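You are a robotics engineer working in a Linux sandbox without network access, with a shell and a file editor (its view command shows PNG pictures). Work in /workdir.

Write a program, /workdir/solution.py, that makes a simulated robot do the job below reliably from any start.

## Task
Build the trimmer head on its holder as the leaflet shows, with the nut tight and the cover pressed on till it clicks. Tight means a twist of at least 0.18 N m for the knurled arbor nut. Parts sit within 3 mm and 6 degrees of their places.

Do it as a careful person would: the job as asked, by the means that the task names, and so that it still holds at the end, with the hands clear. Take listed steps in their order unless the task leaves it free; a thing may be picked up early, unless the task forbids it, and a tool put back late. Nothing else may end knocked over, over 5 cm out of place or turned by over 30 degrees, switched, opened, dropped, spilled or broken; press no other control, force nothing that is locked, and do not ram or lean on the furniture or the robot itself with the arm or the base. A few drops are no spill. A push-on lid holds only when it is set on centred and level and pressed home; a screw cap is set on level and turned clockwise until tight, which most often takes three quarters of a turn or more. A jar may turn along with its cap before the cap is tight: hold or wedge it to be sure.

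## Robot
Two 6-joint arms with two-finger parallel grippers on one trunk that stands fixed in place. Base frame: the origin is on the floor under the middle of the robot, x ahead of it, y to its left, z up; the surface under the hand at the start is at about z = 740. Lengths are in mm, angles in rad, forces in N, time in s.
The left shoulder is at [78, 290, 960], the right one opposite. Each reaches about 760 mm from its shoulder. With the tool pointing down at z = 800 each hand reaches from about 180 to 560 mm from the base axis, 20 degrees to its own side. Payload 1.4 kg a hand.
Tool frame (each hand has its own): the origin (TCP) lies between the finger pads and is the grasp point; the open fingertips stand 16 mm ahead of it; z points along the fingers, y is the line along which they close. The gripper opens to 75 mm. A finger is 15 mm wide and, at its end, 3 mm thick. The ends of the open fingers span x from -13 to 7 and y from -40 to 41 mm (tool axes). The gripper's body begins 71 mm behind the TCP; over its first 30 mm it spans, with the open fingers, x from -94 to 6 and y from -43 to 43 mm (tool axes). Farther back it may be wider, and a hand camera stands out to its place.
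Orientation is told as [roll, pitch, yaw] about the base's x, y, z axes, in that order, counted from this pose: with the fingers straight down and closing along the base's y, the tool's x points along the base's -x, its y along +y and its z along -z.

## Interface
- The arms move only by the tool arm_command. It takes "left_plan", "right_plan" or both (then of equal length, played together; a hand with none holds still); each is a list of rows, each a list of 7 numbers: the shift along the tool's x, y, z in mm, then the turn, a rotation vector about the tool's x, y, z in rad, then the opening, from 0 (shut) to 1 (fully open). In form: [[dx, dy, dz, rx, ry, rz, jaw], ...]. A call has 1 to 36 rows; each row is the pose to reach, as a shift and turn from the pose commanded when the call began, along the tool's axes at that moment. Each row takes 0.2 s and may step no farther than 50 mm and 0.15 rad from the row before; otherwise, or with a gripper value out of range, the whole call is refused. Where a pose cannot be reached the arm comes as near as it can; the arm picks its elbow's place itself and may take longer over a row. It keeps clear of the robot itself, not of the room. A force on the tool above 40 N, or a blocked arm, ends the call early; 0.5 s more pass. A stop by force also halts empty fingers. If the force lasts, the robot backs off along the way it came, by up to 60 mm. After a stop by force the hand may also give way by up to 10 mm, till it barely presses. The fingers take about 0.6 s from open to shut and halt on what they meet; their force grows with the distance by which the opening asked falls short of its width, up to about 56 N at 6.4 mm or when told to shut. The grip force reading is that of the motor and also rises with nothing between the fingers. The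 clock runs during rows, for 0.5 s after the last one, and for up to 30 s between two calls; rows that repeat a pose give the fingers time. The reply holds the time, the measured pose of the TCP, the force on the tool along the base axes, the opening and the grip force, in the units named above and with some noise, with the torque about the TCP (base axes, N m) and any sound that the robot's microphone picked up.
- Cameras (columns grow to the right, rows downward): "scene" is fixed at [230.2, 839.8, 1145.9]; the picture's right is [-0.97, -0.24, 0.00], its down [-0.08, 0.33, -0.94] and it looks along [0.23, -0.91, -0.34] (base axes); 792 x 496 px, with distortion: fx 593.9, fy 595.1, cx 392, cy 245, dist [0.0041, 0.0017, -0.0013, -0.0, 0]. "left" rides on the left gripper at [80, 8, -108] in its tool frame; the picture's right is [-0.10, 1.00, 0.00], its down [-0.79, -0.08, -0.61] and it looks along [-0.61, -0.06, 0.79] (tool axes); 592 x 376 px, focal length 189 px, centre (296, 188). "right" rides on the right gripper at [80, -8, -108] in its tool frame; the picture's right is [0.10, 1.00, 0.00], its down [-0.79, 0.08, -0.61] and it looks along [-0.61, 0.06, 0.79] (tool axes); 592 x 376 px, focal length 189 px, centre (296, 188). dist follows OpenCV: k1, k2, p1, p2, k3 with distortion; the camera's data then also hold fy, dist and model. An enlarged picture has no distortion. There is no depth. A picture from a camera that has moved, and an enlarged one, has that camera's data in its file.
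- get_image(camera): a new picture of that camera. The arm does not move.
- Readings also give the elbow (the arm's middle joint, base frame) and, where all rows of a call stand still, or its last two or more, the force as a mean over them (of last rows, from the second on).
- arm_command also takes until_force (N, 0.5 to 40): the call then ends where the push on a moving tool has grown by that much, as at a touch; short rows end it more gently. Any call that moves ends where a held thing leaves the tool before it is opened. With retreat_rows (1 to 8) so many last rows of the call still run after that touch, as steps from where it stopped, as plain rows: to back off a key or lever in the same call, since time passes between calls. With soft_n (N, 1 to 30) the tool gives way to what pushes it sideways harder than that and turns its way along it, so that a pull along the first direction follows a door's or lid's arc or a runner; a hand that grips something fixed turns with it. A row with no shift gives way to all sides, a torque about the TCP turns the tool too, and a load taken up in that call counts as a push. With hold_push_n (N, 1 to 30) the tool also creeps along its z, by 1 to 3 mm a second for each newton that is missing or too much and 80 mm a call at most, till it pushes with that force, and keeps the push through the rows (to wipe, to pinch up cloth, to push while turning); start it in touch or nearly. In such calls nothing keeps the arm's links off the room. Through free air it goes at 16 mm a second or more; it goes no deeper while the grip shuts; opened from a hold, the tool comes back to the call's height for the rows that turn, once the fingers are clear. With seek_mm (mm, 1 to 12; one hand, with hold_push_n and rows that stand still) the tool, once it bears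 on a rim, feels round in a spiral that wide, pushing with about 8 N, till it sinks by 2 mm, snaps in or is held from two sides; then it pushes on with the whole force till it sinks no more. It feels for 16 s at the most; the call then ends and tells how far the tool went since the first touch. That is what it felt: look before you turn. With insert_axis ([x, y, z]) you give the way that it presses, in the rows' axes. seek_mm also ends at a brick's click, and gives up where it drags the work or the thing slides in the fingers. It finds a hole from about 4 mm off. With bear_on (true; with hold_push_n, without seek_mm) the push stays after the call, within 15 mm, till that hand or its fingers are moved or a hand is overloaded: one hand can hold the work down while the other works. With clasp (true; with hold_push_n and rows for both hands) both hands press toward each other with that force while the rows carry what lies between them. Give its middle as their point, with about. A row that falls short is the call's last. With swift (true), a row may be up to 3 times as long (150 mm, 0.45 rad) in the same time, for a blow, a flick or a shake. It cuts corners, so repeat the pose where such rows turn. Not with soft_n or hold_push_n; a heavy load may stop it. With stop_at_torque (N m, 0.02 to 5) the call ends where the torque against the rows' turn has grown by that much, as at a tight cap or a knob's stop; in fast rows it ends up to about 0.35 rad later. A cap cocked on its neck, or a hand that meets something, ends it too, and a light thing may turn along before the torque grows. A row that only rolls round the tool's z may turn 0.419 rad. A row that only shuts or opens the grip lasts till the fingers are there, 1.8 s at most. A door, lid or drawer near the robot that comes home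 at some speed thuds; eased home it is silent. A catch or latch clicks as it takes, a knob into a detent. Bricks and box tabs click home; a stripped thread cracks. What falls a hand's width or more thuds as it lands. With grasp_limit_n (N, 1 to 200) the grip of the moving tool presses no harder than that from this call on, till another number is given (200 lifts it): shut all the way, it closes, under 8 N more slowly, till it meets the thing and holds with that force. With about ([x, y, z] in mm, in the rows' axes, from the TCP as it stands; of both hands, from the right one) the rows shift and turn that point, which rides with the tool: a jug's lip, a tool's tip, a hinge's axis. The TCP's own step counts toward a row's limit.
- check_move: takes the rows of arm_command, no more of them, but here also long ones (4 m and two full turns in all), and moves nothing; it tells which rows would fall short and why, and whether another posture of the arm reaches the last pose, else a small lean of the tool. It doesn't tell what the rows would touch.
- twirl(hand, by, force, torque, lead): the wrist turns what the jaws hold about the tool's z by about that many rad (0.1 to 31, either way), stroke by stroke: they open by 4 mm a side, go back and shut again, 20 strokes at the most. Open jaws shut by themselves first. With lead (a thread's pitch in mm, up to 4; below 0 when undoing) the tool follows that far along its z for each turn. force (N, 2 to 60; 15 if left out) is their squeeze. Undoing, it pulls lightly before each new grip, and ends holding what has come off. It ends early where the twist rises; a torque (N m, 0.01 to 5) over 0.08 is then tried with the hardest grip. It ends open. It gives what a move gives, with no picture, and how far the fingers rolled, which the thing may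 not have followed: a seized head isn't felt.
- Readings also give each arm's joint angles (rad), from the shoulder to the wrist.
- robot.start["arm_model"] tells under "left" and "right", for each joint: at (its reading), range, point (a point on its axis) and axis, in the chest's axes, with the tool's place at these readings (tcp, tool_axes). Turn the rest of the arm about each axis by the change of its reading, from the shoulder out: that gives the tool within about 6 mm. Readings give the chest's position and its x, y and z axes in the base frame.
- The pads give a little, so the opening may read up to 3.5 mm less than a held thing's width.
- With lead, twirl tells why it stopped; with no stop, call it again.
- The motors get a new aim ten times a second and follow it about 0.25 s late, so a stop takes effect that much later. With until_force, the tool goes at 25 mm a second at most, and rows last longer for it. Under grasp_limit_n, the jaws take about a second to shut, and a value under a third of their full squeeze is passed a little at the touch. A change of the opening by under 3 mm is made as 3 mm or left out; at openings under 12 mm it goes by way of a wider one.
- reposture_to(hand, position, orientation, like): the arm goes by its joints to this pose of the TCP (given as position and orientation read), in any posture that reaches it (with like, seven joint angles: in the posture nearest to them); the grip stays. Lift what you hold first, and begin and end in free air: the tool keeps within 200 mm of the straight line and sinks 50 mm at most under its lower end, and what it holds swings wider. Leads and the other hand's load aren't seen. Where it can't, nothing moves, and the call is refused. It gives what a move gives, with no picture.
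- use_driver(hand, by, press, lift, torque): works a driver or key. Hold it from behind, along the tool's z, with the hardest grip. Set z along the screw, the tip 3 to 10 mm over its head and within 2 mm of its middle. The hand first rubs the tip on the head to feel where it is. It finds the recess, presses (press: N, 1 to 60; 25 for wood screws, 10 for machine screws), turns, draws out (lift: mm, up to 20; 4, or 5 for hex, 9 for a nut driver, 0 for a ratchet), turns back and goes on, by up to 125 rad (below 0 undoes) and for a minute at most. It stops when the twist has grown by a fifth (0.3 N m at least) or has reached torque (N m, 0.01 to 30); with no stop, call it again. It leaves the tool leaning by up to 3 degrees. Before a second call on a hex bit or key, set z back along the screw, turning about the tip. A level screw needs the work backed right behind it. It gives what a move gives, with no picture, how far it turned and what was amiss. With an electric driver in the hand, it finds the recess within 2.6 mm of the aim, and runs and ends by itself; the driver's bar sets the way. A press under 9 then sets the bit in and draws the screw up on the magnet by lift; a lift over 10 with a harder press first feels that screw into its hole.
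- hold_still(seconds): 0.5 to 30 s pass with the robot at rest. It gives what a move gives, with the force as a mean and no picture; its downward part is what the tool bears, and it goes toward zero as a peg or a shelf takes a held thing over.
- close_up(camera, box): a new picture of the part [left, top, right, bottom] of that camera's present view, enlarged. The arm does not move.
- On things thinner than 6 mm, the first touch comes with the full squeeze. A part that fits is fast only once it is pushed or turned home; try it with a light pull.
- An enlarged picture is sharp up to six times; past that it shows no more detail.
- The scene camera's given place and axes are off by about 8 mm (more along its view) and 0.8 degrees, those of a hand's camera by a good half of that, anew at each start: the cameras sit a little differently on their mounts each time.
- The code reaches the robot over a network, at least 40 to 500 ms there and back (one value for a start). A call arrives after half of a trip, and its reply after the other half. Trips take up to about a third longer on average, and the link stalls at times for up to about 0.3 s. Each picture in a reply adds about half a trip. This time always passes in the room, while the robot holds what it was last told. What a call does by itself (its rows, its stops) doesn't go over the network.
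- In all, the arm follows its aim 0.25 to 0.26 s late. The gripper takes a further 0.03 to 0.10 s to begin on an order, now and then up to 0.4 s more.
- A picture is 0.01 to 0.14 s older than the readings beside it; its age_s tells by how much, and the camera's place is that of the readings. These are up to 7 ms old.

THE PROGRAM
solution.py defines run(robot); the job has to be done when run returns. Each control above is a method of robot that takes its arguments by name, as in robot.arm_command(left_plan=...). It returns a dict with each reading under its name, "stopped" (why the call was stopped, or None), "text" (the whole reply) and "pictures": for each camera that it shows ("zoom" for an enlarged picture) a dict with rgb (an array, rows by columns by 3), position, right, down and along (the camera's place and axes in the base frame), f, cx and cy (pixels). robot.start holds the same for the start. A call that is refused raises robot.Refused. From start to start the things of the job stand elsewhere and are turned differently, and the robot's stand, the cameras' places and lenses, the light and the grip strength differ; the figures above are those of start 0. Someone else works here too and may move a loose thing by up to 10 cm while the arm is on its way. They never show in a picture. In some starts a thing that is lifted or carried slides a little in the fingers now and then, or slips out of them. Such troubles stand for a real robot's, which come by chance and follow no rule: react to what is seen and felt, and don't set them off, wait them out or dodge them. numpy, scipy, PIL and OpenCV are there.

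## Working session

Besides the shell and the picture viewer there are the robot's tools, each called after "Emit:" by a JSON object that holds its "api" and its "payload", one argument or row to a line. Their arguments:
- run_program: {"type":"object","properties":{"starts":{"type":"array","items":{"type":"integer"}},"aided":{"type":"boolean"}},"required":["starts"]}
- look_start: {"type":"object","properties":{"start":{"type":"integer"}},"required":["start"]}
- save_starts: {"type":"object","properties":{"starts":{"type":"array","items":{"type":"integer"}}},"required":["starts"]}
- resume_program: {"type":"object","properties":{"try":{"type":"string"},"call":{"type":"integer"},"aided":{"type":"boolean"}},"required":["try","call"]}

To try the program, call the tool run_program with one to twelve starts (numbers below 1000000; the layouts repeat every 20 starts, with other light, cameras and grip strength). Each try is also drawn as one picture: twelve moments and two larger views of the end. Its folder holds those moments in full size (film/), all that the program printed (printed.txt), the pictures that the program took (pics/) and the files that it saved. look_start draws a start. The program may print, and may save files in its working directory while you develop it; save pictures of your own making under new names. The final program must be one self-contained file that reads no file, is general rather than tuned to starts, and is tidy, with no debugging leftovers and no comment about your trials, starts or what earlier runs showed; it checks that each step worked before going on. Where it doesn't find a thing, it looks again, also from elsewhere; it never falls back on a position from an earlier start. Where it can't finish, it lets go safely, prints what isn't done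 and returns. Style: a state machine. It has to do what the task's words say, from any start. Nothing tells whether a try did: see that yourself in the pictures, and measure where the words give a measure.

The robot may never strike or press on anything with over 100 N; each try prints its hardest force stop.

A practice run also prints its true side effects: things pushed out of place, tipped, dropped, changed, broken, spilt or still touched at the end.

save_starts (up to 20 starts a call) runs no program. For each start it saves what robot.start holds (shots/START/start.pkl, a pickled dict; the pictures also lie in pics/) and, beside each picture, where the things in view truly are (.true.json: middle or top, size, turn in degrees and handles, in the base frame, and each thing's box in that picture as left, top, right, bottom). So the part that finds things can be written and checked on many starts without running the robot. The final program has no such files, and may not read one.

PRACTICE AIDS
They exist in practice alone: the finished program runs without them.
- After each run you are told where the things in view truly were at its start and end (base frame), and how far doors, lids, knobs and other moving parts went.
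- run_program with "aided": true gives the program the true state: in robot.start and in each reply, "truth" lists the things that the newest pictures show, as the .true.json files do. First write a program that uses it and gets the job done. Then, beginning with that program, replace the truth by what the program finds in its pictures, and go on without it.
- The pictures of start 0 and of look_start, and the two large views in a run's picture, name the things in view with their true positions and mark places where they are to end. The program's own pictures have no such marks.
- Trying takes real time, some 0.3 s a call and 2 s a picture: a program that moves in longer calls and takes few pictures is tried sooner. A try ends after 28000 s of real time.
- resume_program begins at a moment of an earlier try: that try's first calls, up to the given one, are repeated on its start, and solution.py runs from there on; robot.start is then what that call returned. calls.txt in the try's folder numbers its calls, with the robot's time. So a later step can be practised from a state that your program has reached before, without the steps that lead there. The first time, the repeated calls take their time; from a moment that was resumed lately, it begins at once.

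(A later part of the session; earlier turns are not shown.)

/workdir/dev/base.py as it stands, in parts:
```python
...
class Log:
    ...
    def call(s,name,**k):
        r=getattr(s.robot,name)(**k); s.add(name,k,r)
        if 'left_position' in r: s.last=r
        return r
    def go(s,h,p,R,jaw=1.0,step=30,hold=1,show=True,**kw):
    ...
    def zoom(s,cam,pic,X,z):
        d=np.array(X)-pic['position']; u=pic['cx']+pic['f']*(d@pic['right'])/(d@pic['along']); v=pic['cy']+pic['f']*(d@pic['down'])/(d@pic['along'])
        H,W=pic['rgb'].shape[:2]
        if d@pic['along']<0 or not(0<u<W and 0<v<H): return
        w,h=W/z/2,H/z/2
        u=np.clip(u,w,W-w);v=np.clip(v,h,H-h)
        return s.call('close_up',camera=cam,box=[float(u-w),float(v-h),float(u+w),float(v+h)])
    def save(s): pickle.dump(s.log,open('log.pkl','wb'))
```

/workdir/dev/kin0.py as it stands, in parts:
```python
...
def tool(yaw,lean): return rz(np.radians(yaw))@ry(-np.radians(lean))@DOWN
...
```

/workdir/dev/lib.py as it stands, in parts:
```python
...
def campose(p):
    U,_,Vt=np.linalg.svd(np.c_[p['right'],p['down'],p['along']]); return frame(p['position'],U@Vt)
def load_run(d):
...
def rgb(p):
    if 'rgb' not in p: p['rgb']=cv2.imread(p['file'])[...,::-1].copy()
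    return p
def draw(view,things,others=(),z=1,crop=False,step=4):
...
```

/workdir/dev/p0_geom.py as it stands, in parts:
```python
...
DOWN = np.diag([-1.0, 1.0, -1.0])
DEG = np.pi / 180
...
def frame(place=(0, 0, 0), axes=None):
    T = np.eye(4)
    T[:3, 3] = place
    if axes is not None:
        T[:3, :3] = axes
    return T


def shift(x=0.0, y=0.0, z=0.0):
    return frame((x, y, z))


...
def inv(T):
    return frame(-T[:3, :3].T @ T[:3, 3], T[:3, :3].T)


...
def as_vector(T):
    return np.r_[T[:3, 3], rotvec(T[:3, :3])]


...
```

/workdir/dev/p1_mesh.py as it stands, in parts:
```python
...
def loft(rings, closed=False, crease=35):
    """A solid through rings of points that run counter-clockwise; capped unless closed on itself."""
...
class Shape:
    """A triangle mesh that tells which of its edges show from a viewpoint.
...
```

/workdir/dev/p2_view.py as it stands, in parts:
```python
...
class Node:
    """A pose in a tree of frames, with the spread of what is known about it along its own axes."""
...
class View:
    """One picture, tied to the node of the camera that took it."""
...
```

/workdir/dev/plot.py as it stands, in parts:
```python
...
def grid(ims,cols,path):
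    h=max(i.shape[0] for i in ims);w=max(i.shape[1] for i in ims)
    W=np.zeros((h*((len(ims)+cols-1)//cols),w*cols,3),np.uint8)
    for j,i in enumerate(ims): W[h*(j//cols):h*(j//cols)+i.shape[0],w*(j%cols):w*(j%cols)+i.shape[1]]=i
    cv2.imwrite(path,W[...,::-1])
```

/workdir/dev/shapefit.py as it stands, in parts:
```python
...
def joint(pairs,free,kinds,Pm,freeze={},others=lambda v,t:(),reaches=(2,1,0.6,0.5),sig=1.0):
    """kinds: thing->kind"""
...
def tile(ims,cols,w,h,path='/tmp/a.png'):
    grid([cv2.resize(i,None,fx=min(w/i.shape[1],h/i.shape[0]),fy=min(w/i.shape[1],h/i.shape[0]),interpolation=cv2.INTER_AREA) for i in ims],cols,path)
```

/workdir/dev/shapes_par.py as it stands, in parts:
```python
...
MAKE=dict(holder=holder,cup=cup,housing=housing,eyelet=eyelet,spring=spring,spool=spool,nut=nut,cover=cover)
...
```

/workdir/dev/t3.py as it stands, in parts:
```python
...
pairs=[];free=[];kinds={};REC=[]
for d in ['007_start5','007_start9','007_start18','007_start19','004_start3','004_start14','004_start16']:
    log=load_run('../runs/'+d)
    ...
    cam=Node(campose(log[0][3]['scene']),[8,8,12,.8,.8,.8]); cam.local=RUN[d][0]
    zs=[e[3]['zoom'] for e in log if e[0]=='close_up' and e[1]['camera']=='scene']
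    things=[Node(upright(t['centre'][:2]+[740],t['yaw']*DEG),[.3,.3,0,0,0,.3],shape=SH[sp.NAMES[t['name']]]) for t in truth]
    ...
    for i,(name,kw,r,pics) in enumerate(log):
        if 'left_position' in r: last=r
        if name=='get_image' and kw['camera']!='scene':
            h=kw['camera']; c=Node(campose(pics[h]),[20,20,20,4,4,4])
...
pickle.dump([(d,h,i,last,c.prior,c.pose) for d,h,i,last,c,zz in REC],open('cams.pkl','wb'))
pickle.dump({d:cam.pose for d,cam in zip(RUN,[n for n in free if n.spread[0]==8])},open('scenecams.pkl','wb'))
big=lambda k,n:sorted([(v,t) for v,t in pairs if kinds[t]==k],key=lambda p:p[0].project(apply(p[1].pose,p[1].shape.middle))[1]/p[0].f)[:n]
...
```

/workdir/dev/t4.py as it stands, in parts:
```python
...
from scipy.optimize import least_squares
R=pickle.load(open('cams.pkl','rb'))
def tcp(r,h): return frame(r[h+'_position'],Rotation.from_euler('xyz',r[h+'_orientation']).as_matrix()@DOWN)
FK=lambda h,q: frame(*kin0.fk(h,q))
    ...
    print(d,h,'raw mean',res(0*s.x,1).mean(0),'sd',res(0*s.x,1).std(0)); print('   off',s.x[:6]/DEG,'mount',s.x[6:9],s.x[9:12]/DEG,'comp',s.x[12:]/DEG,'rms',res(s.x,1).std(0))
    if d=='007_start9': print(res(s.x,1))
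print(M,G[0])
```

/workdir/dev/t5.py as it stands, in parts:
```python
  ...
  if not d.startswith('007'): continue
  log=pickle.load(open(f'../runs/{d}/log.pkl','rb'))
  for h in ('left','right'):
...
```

View /tmp/a.png

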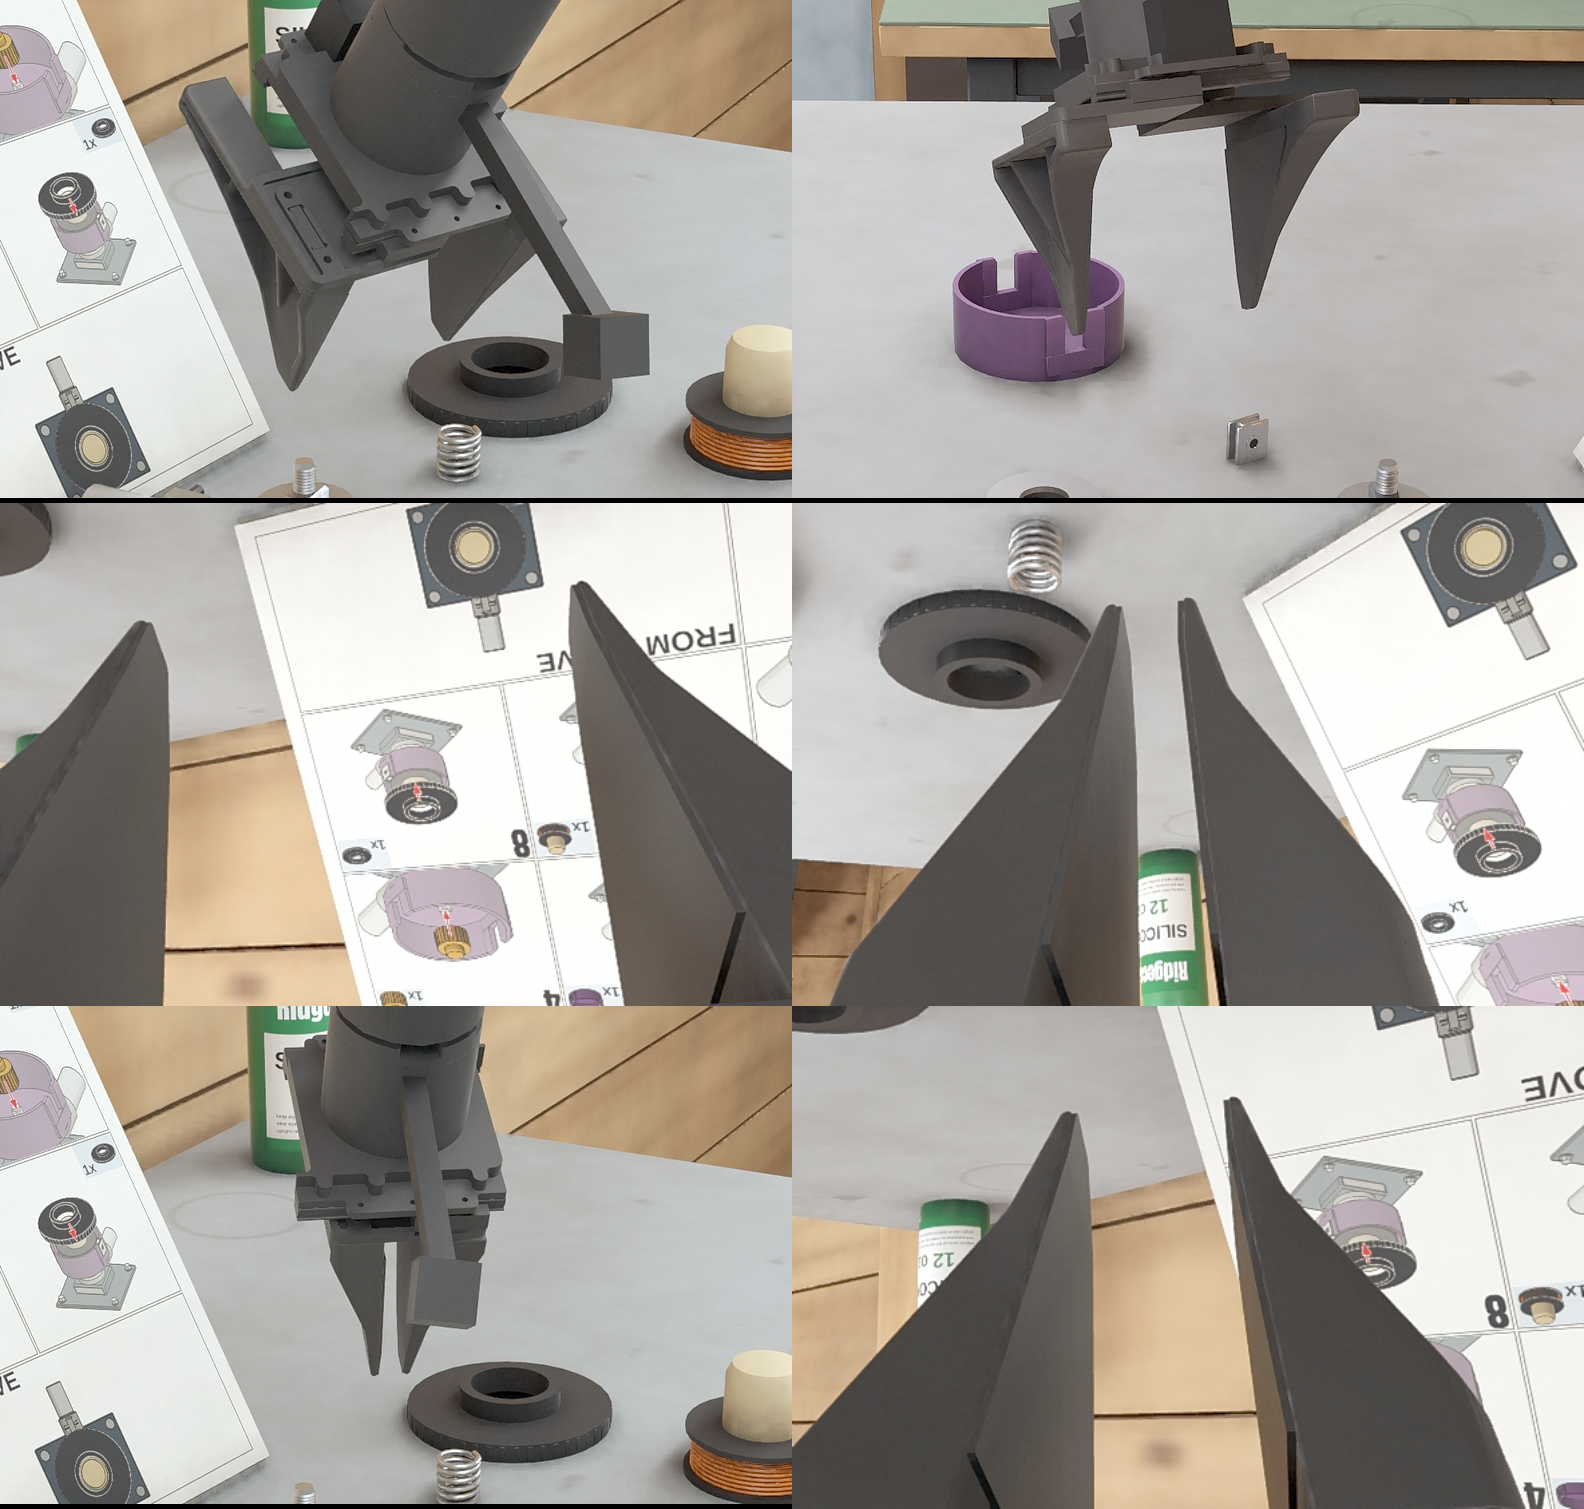

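```bash
cd /workdir/dev; cat >> shapes_par.py <<'EOF'
FZ=[16,11,-6,-25,-45,-62]
P['finger']=dict(z0=16,z1=11,z2=-6,n0=6,n1=6.5,n2=6.3,n3=6,n4=5.8,n5=5.5,f0=4,f1=-5,f2=-18,f3=-33,f4=-49,f5=-63,w0=2,w1=3.2,w2=7,w3=15,w4=24,w5=32,t1=2.5,t2=5,t3=8,t4=10,t5=12,o2=5,o3=3,o4=1,o5=-1)
def finger(p,side=1):
    rings=[]
    for k in range(5,-1,-1):
        z=p.get(f'z{k}',FZ[k]); n=p[f'n{k}']; f=p[f'f{k}']; w=p[f'w{k}']; t=p.get(f't{k}',w); o=p.get(f'o{k}',n)
        r=np.array([(f,0,z),(n,0,z),(o,w,z),(f,t,z)],float)
        rings.append(r if side>0 else (r*[1,-1,1])[::-1])
    return [loft(rings,crease=179)]
MAKE['finger']=finger
EOF
cat > t6.py <<'EOF'
from shapefit import *
P={'finger':sp.P['finger']}
import sys
def tcp(r,h): return frame(r[h+'_position'],Rotation.from_euler('xyz',r[h+'_orientation']).as_matrix()@DOWN)
SH=Shape(sp.finger(P['finger']))
SC=pickle.load(open('scenecams.pkl','rb')); CAMS={(r[0],r[2]):r for r in pickle.load(open('cams.pkl','rb'))}
pairs=[];free=[];kinds={};oth={};MO={};show=[];show2=[]
MIR=np.diag([1,-1,1,1.])
import lib
class MView(View):
    pass
def mirrored(pic):
    return dict(rgb=pic['rgb'][:,::-1].copy(),f=pic['f'],cx=pic['rgb'].shape[1]-pic['cx'],cy=pic['cy'])
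# a mirrored finger is handled by a reflecting frame
for d in ['007_start5','007_start9','007_start18','007_start19']:
    log=load_run('../runs/'+d)
    for i,(name,kw,r,pics) in enumerate(log):
        if 'left_position' in r: last=r
        if name=='get_image' and kw['camera']!='scene':
            h=kw['camera']; i0=i; M=inv(tcp(last,h))@campose(pics[h])
            if (d,h) not in MO: MO[d,h]=Node(M,[4,4,8,.45,.45,.45]); free.append(MO[d,h]); mine=[]
            g=last[h+'_finger_gap']
            fs=[Node(shift(y=g/2),shape=SH),Node(shift(y=-g/2)@MIR,shape=SH)]
            for v in (View(rgb(log[i+2][3]['zoom']),MO[d,h]),View(rgb(pics[h]),MO[d,h])):
                if g<5 or (v.f<200 and g not in(75,)): continue
                for f in fs: pairs.append((v,f)); kinds[f]='finger'; oth[f]=fs
                if d=='007_start9' and h=='left' and v.f>200: show.append((v,fs))
            if log[i+3][0]=='close_up' and (d,i) in CAMS:
                hand=Node(CAMS[d,i][5]@inv(M),[5,5,5,.5,.5,.5]); free.append(hand)
                v=View(rgb(log[i+3][3]['zoom']),Node(SC[d]))
                fs=[Node(shift(y=g/2),shape=SH,parent=hand),Node(shift(y=-g/2)@MIR,shape=SH,parent=hand)]
                for f in fs: pairs.append((v,f)); kinds[f]='finger'; oth[f]=fs
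                show2.append((v,fs))
joint(pairs,free,kinds,P,freeze={'finger':['z0','n0']},others=lambda v,t:oth[t],reaches=(8,8,5,5,3,2,1,0.6),sig=0.7)
for k,n in MO.items(): print(k,as_vector(inv(n.prior)@n.local)/np.repeat([1,DEG],3),np.sqrt(np.diag(n.local[:1,:1]*0+1))*0)
pickle.dump((P,{k:n.local for k,n in MO.items()}),open('finger.pkl','wb'))
tile([draw(v,fs,fs) for v,fs in show[:4:3]]+[draw(v,fs,fs) for v,fs in show2[:14:2]],3,530,340)
EOF
time python3 t6.py
```

```text
finger z1=15.23(13) z2=-9.96(16) n1=6.21(9) n2=6.08(15) n3=5.26(15) n4=4.64(18) n5=4.67(28) f0=3.48(60) f1=-5.99(13) f2=-25.41(14) f3=-34.07(13) f4=-50.04(21) f5=-64.16(25) w0=1.13(22) w1=2.88(5) w2=7.40(5) w3=13.27(7) w4=22.15(9) w5=31.85(9) t1=1.65(16) t2=7.17(16) t3=10.26(30) t4=10.72(23) t5=13.40(22) o2=5.89(8) o3=6.07(9) o4=5.46(12) o5=-1.31(16) sup 0.49
('007_start5', 'left') [-2.84 -0.88 -8.86  0.92 -0.38  0.39] [0.]
('007_start5', 'right') [-1.94  1.02 13.7   0.1   0.4  -0.31] [0.]
('007_start9', 'left') [ 5.63 -1.1   9.03  0.49  0.17  0.28] [0.]
('007_start9', 'right') [-2.5   2.52  7.5   0.56 -0.19 -0.69] [0.]
('007_start18', 'left') [ 2.92 -3.73 -4.48  0.05 -0.05 -0.11] [0.]
('007_start18', 'right') [-5.11  1.11  3.16  0.73 -0.27 -0.08] [0.]
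('007_start19', 'left') [ 0.25 -3.12 -6.25  0.07 -0.36  0.28] [0.]
('007_start19', 'right') [-2.54  4.51  1.5   0.2   0.24 -0.36] [0.]
real	0m8.156s
user	0m11.429s
sys	0m0.709s
```

View /tmp/a.png

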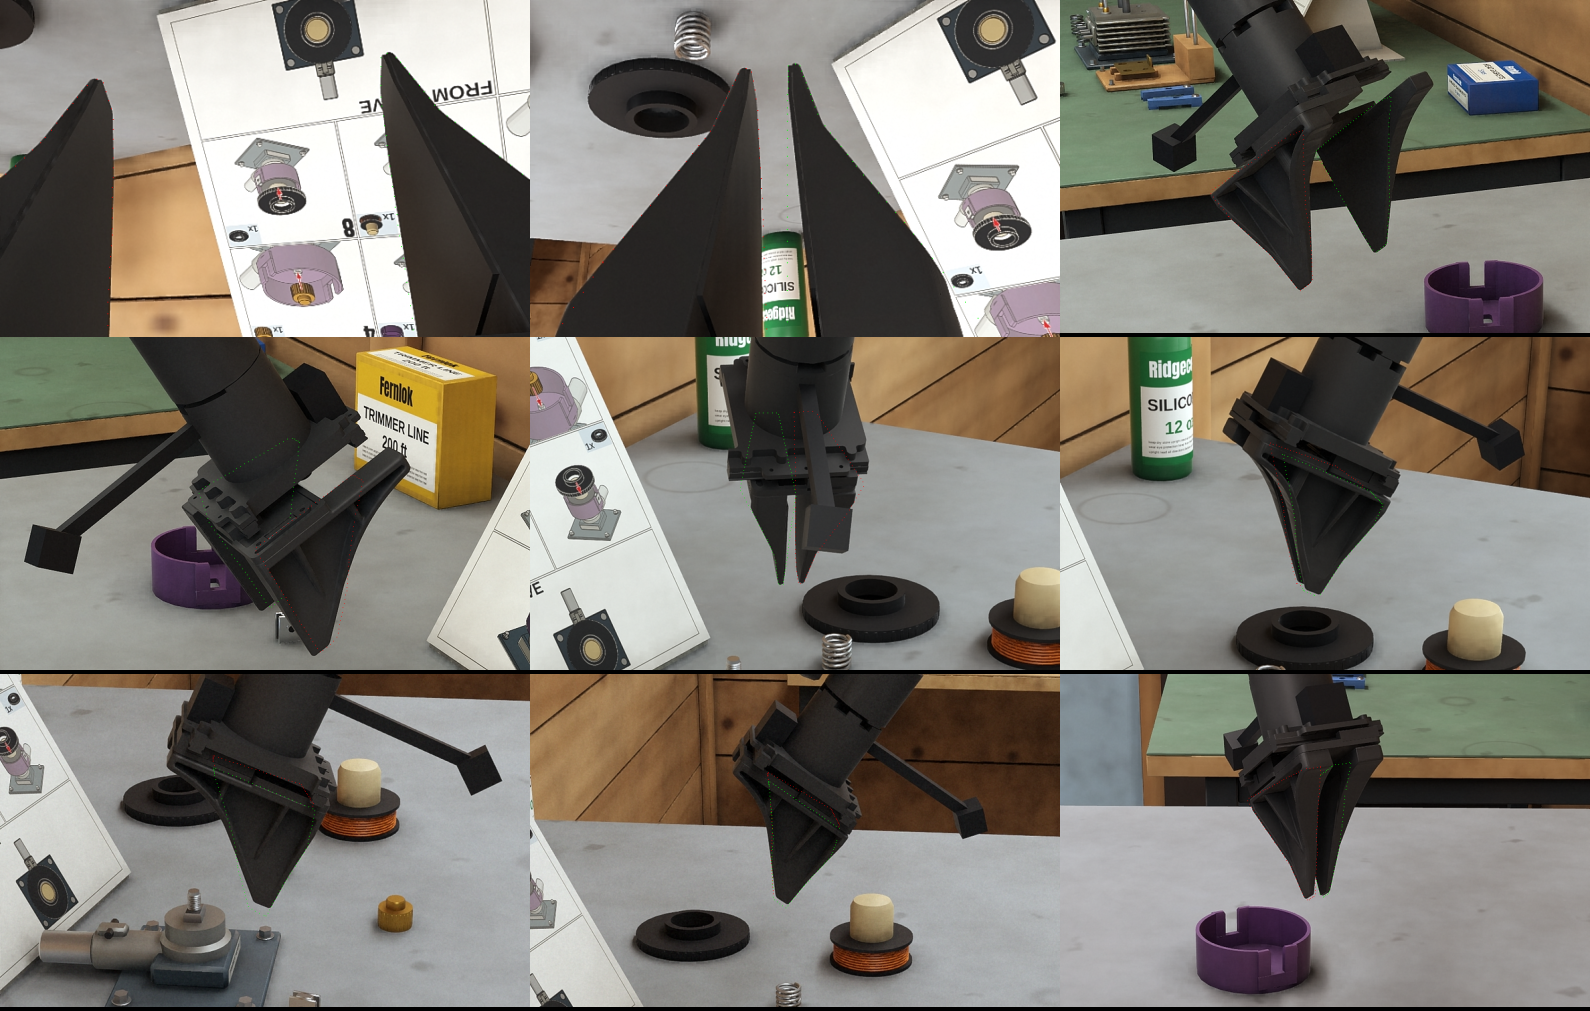

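```bash
cd /workdir/dev; cat > exp5.py <<'EOF'
def run(robot):
    L=Log(robot)
    sc=robot.start['pictures']['scene']
    L.go('right',[420,-300,1200],tool(0,70),show=False)
    for yaw,jaw,lean in ((8,0.1,0),(8,1,0),(-80,0.4,0),(-40,0.4,0),(50,0.4,0),(85,.4,0),(8,.1,30)):
        p=np.array([400,330,880.]);R=tool(yaw,lean)
        L.go('left',p,R,jaw=jaw,hold=5,show=False)
        L.zoom('scene',sc,p+R@[-20,0,-22],5)
        L.call('close_up',camera='left',box=[197,140,395,266])
    L.save()
EOF
cat kin0.py base.py exp5.py > ../solution.py
```

```text
(no output)
```

Emit:
{"api": "run_program", "payload": {
  "starts": [1]
}}

```text
start 1: the program ran to its end; ended at 30 s after 22 calls; force stops 0; side effects: none; picture: runs/008_start1/film.png
truly, at the start (base frame, mm): guard cup middle [358.0, 84.0, 746.0], turned -53.0 degrees; spool housing middle [411.0, 304.0, 759.0], turned -51.0 degrees; line eyelet middle [471.0, 197.0, 751.0], turned -100.0 degrees; line eyelet middle [584.0, 145.0, 751.0], turned -64.0 degrees; spool spring middle [421.0, -19.0, 752.0], turned -71.0 degrees; wound spool middle [466.0, -265.0, 771.0], turned -100.0 degrees; knurled arbor nut middle [440.0, -165.0, 751.0], turned -115.0 degrees; spool cover middle [673.0, -280.0, 750.0], turned -126.0 degrees
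truly, at the end (base frame, mm): guard cup middle [358.0, 84.0, 746.0], turned -53.0 degrees; spool housing middle [411.0, 304.0, 759.0], turned -51.0 degrees; line eyelet middle [471.0, 197.0, 751.0], turned -100.0 degrees; line eyelet middle [584.0, 145.0, 751.0], turned -64.0 degrees; spool spring middle [421.0, -19.0, 752.0], turned -71.0 degrees; wound spool middle [466.0, -265.0, 771.0], turned -100.0 degrees; knurled arbor nut middle [440.0, -165.0, 751.0], turned -115.0 degrees; spool cover middle [673.0, -280.0, 750.0], turned -126.0 degrees
```

```bash
cd /workdir/dev; cat > t7.py <<'EOF'
from lib import *
log=load_run('../runs/008_start1')
ims=[]
for name,kw,r,pics in log:
    if name=='close_up' and kw['camera']=='scene': ims.append((255*(rgb(pics['zoom'])['rgb']/255.)**0.6).astype(np.uint8)); print(pics['zoom']['f'])
grid([ims[0],ims[1],ims[2],ims[3]],2,'/tmp/a.png')
EOF
python3 t7.py
```

```text
3327.2
3327.2
3327.2
3327.2
3329.0
3327.2
3327.2
```

View /tmp/a.png

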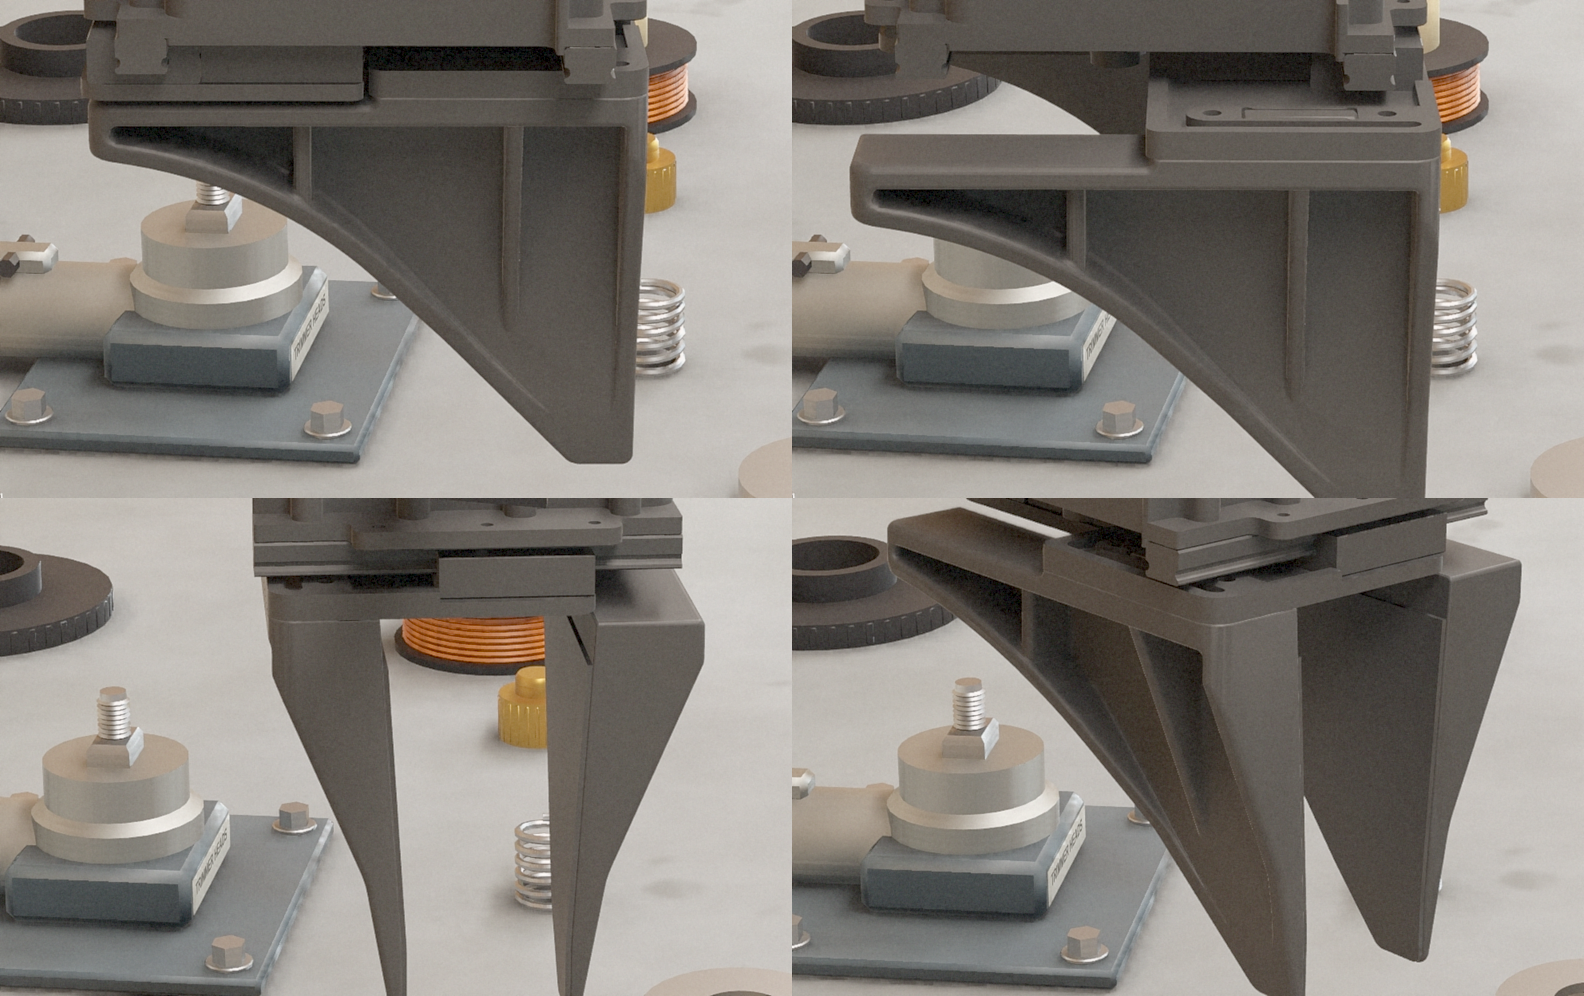

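```bash
cd /workdir; ls; ls dev runs; wc -l dev/*.py; cat dev/p0_geom.py dev/p1_mesh.py
```

```text
dev
mont.py
pics
runs
shots
solution.py
start0
dev:
base.py
cams.pkl
exp1.py
exp2.py
exp3.py
exp4.py
exp5.py
finger.pkl
fit1.pkl
kin.py
kin0.py
lib.py
p0_geom.py
p1_mesh.py
p2_view.py
plot.py
scenecams.pkl
shapefit.py
shapes_par.py
t1.py
t2.py
t3.py
t4.py
t5.py
t6.py
t7.py

runs:
002_start3
003_start3
004_start14
004_start16
004_start3
005_start3
006_start3
007_start18
007_start19
007_start5
007_start9
008_start1
   35 dev/base.py
   32 dev/exp1.py
   33 dev/exp2.py
   32 dev/exp3.py
   31 dev/exp4.py
   10 dev/exp5.py
   34 dev/kin.py
   33 dev/kin0.py
   32 dev/lib.py
   74 dev/p0_geom.py
  111 dev/p1_mesh.py
  199 dev/p2_view.py
   23 dev/plot.py
   40 dev/shapefit.py
   66 dev/shapes_par.py
   17 dev/t1.py
   23 dev/t2.py
   42 dev/t3.py
   33 dev/t4.py
   26 dev/t5.py
   37 dev/t6.py
    6 dev/t7.py
  969 total
import cv2
import numpy as np
from scipy.spatial.transform import Rotation

# ---------------------------------------------------------------- geometry (mm, rad)

BENCH_Z = 740.0
UP = np.array([0.0, 0.0, 1.0])
DOWN = np.diag([-1.0, 1.0, -1.0])
DEG = np.pi / 180
SIDE = {"left": 1, "right": -1}


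def rot(vector):
    return cv2.Rodrigues(np.asarray(vector, float))[0]


def rotvec(matrix):
    return Rotation.from_matrix(matrix).as_rotvec()


def frame(place=(0, 0, 0), axes=None):
    T = np.eye(4)
    T[:3, 3] = place
    if axes is not None:
        T[:3, :3] = axes
    return T


def shift(x=0.0, y=0.0, z=0.0):
    return frame((x, y, z))


def turn(x=0.0, y=0.0, z=0.0):
    return frame(axes=rot((x, y, z)))


def inv(T):
    return frame(-T[:3, :3].T @ T[:3, 3], T[:3, :3].T)


def apply(T, points):
    return np.asarray(points, float) @ T[:3, :3].T + T[:3, 3]


def as_vector(T):
    return np.r_[T[:3, 3], rotvec(T[:3, :3])]


def as_frame(vector):
    return frame(vector[:3], rot(vector[3:]))


def blend(A, B, part):
    """The pose that lies the given part of the way from A to B."""
    return A @ as_frame(as_vector(inv(A) @ B) * part)


def heading(T):
    return np.arctan2(T[1, 0] - T[0, 1], T[0, 0] + T[1, 1])


def tilt(T):
    return np.arccos(np.clip(T[2, 2], -1, 1))


def wrap(angle, period=2 * np.pi):
    return (angle + period / 2) % period - period / 2


def upright(place, yaw=0.0):
    return frame(place, rot((0, 0, yaw)))


# ---------------------------------------------------------------- shapes


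def loft(rings, closed=False, crease=35):
    """A solid through rings of points that run counter-clockwise; capped unless closed on itself."""
    count, n = len(rings), len(rings[0])
    faces = []
    for k in range(count if closed else count - 1):
        a, b = k * n, (k + 1) % count * n
        for i in range(n):
            j = (i + 1) % n
            faces += [(a + i, a + j, b + j), (a + i, b + j, b + i)]
    if not closed:
        top = (count - 1) * n
        for i in range(1, n - 1):
            faces += [(0, i + 1, i), (top, top + i, top + i + 1)]
    return np.concatenate(rings).astype(float), np.array(faces), crease


def lathe(profile, sides=32, closed=False, crease=35):
    angles = np.arange(sides) * 2 * np.pi / sides
    rings = [np.c_[r * np.cos(angles), r * np.sin(angles), np.full(sides, z)] for r, z in profile]
    return loft(rings, closed, crease)


def prism(outline, low, high, crease=35):
    return loft([np.c_[outline, np.full(len(outline), z)] for z in (low, high)], crease=crease)


def oblong(x, y, cut=0.0):
    if not cut:
        return np.array([(x, y), (-x, y), (-x, -y), (x, -y)], float)
    half = np.array([(x, y - cut), (x - cut, y), (cut - x, y), (-x, y - cut)], float)
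    return np.r_[half, -half]


def bevelled(x, y, low, high, cut, crease=35):
    levels = ((cut, low), (0, low + cut), (0, high - cut), (cut, high))
    rings = [np.c_[oblong(x - d, y - d, cut - 0.6 * d), np.full(8, z)] for d, z in levels]
    return loft(rings, crease=crease)


def placed(solid, T):
    return apply(T, solid[0]), solid[1], solid[2]


class Shape:
    """A triangle mesh that tells which of its edges show from a viewpoint.

    Solids with a crease of None only hide things and give no edges of their own."""

    def __init__(self, solids):
        vertices, faces, creases, count = [], [], [], 0
        for points, triangles, crease in solids:
            vertices.append(points)
            faces.append(triangles + count)
            creases += [crease] * len(triangles)
            count += len(points)
        self.vertices, self.faces = np.concatenate(vertices), np.concatenate(faces)
        corners = self.vertices[self.faces]
        normals = np.cross(corners[:, 1] - corners[:, 0], corners[:, 2] - corners[:, 0])
        self.normals = normals / (np.linalg.norm(normals, axis=1, keepdims=True) + 1e-12)
        self.anchors = corners[:, 0]
        owner = {(f[i], f[(i + 1) % 3]): k for k, f in enumerate(self.faces.tolist()) for i in range(3)}
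        edges = np.array([(a, b, k, owner[b, a]) for (a, b), k in owner.items()
                          if a < b and (b, a) in owner and creases[k] is not None], int).reshape(-1, 4)
        bend = np.sum(self.normals[edges[:, 2]] * self.normals[edges[:, 3]], axis=1)
        self.edges = edges[bend < 0.9999]
        self.sharp = bend[bend < 0.9999] < np.cos(np.array([creases[k] for k in self.edges[:, 2]]) * DEG)
        self.middle = (self.vertices.min(0) + self.vertices.max(0)) / 2
        self.radius = np.linalg.norm(self.vertices - self.middle, axis=1).max()

    def facing(self, eye):
        return np.sum(self.normals * (eye - self.anchors), axis=1) > 0

    def contour(self, eye, spacing):
        """Points on the creases and the silhouette seen from eye, and the edges' directions there."""
        front = self.facing(eye)
        one, other = front[self.edges[:, 2]], front[self.edges[:, 3]]
        edges = self.edges[(one != other) | (self.sharp & one)]
        starts = self.vertices[edges[:, 0]]
        spans = self.vertices[edges[:, 1]] - starts
        lengths = np.linalg.norm(spans, axis=1) + 1e-9
        ends = np.cumsum(lengths)
        marks = np.arange(spacing / 2, lengths.sum(), spacing)
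        k = np.searchsorted(ends, marks)
        parts = (1 - (ends[k] - marks) / lengths[k])[:, None]
        self.last = (edges[k, :2], parts)  #DEV
        return starts[k] + spans[k] * parts, spans[k] / lengths[k, None]

    def hides(self, eye, points, slack=0.5):
        """Which of the points lie behind this shape as seen from eye (all in the shape's frame)."""
        hidden = np.zeros(len(points), bool)
        rays = points - eye
        reach = np.linalg.norm(rays, axis=1)
        rays = rays / reach[:, None]
        near = np.flatnonzero(np.linalg.norm(np.cross(rays, self.middle - eye), axis=1) < self.radius)
        if not len(near):
            return hidden
        front = self.facing(eye)
        a, b, c = np.moveaxis(self.vertices[self.faces[front]] - eye, 1, 0)
        inside = np.ones((len(near), len(a)), bool)
        for p, q in ((a, b), (b, c), (c, a)):
            inside &= rays[near] @ np.cross(p, q).T <= 1e-9
        i, k = np.nonzero(inside)
        normals = self.normals[front][k]
        depth = np.sum(normals * a[k], axis=1) / (np.sum(normals * rays[near[i]], axis=1) - 1e-12)
        hidden[near[i[(depth > 0) & (depth < reach[near[i]] - slack)]]] = True
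        return hidden
```

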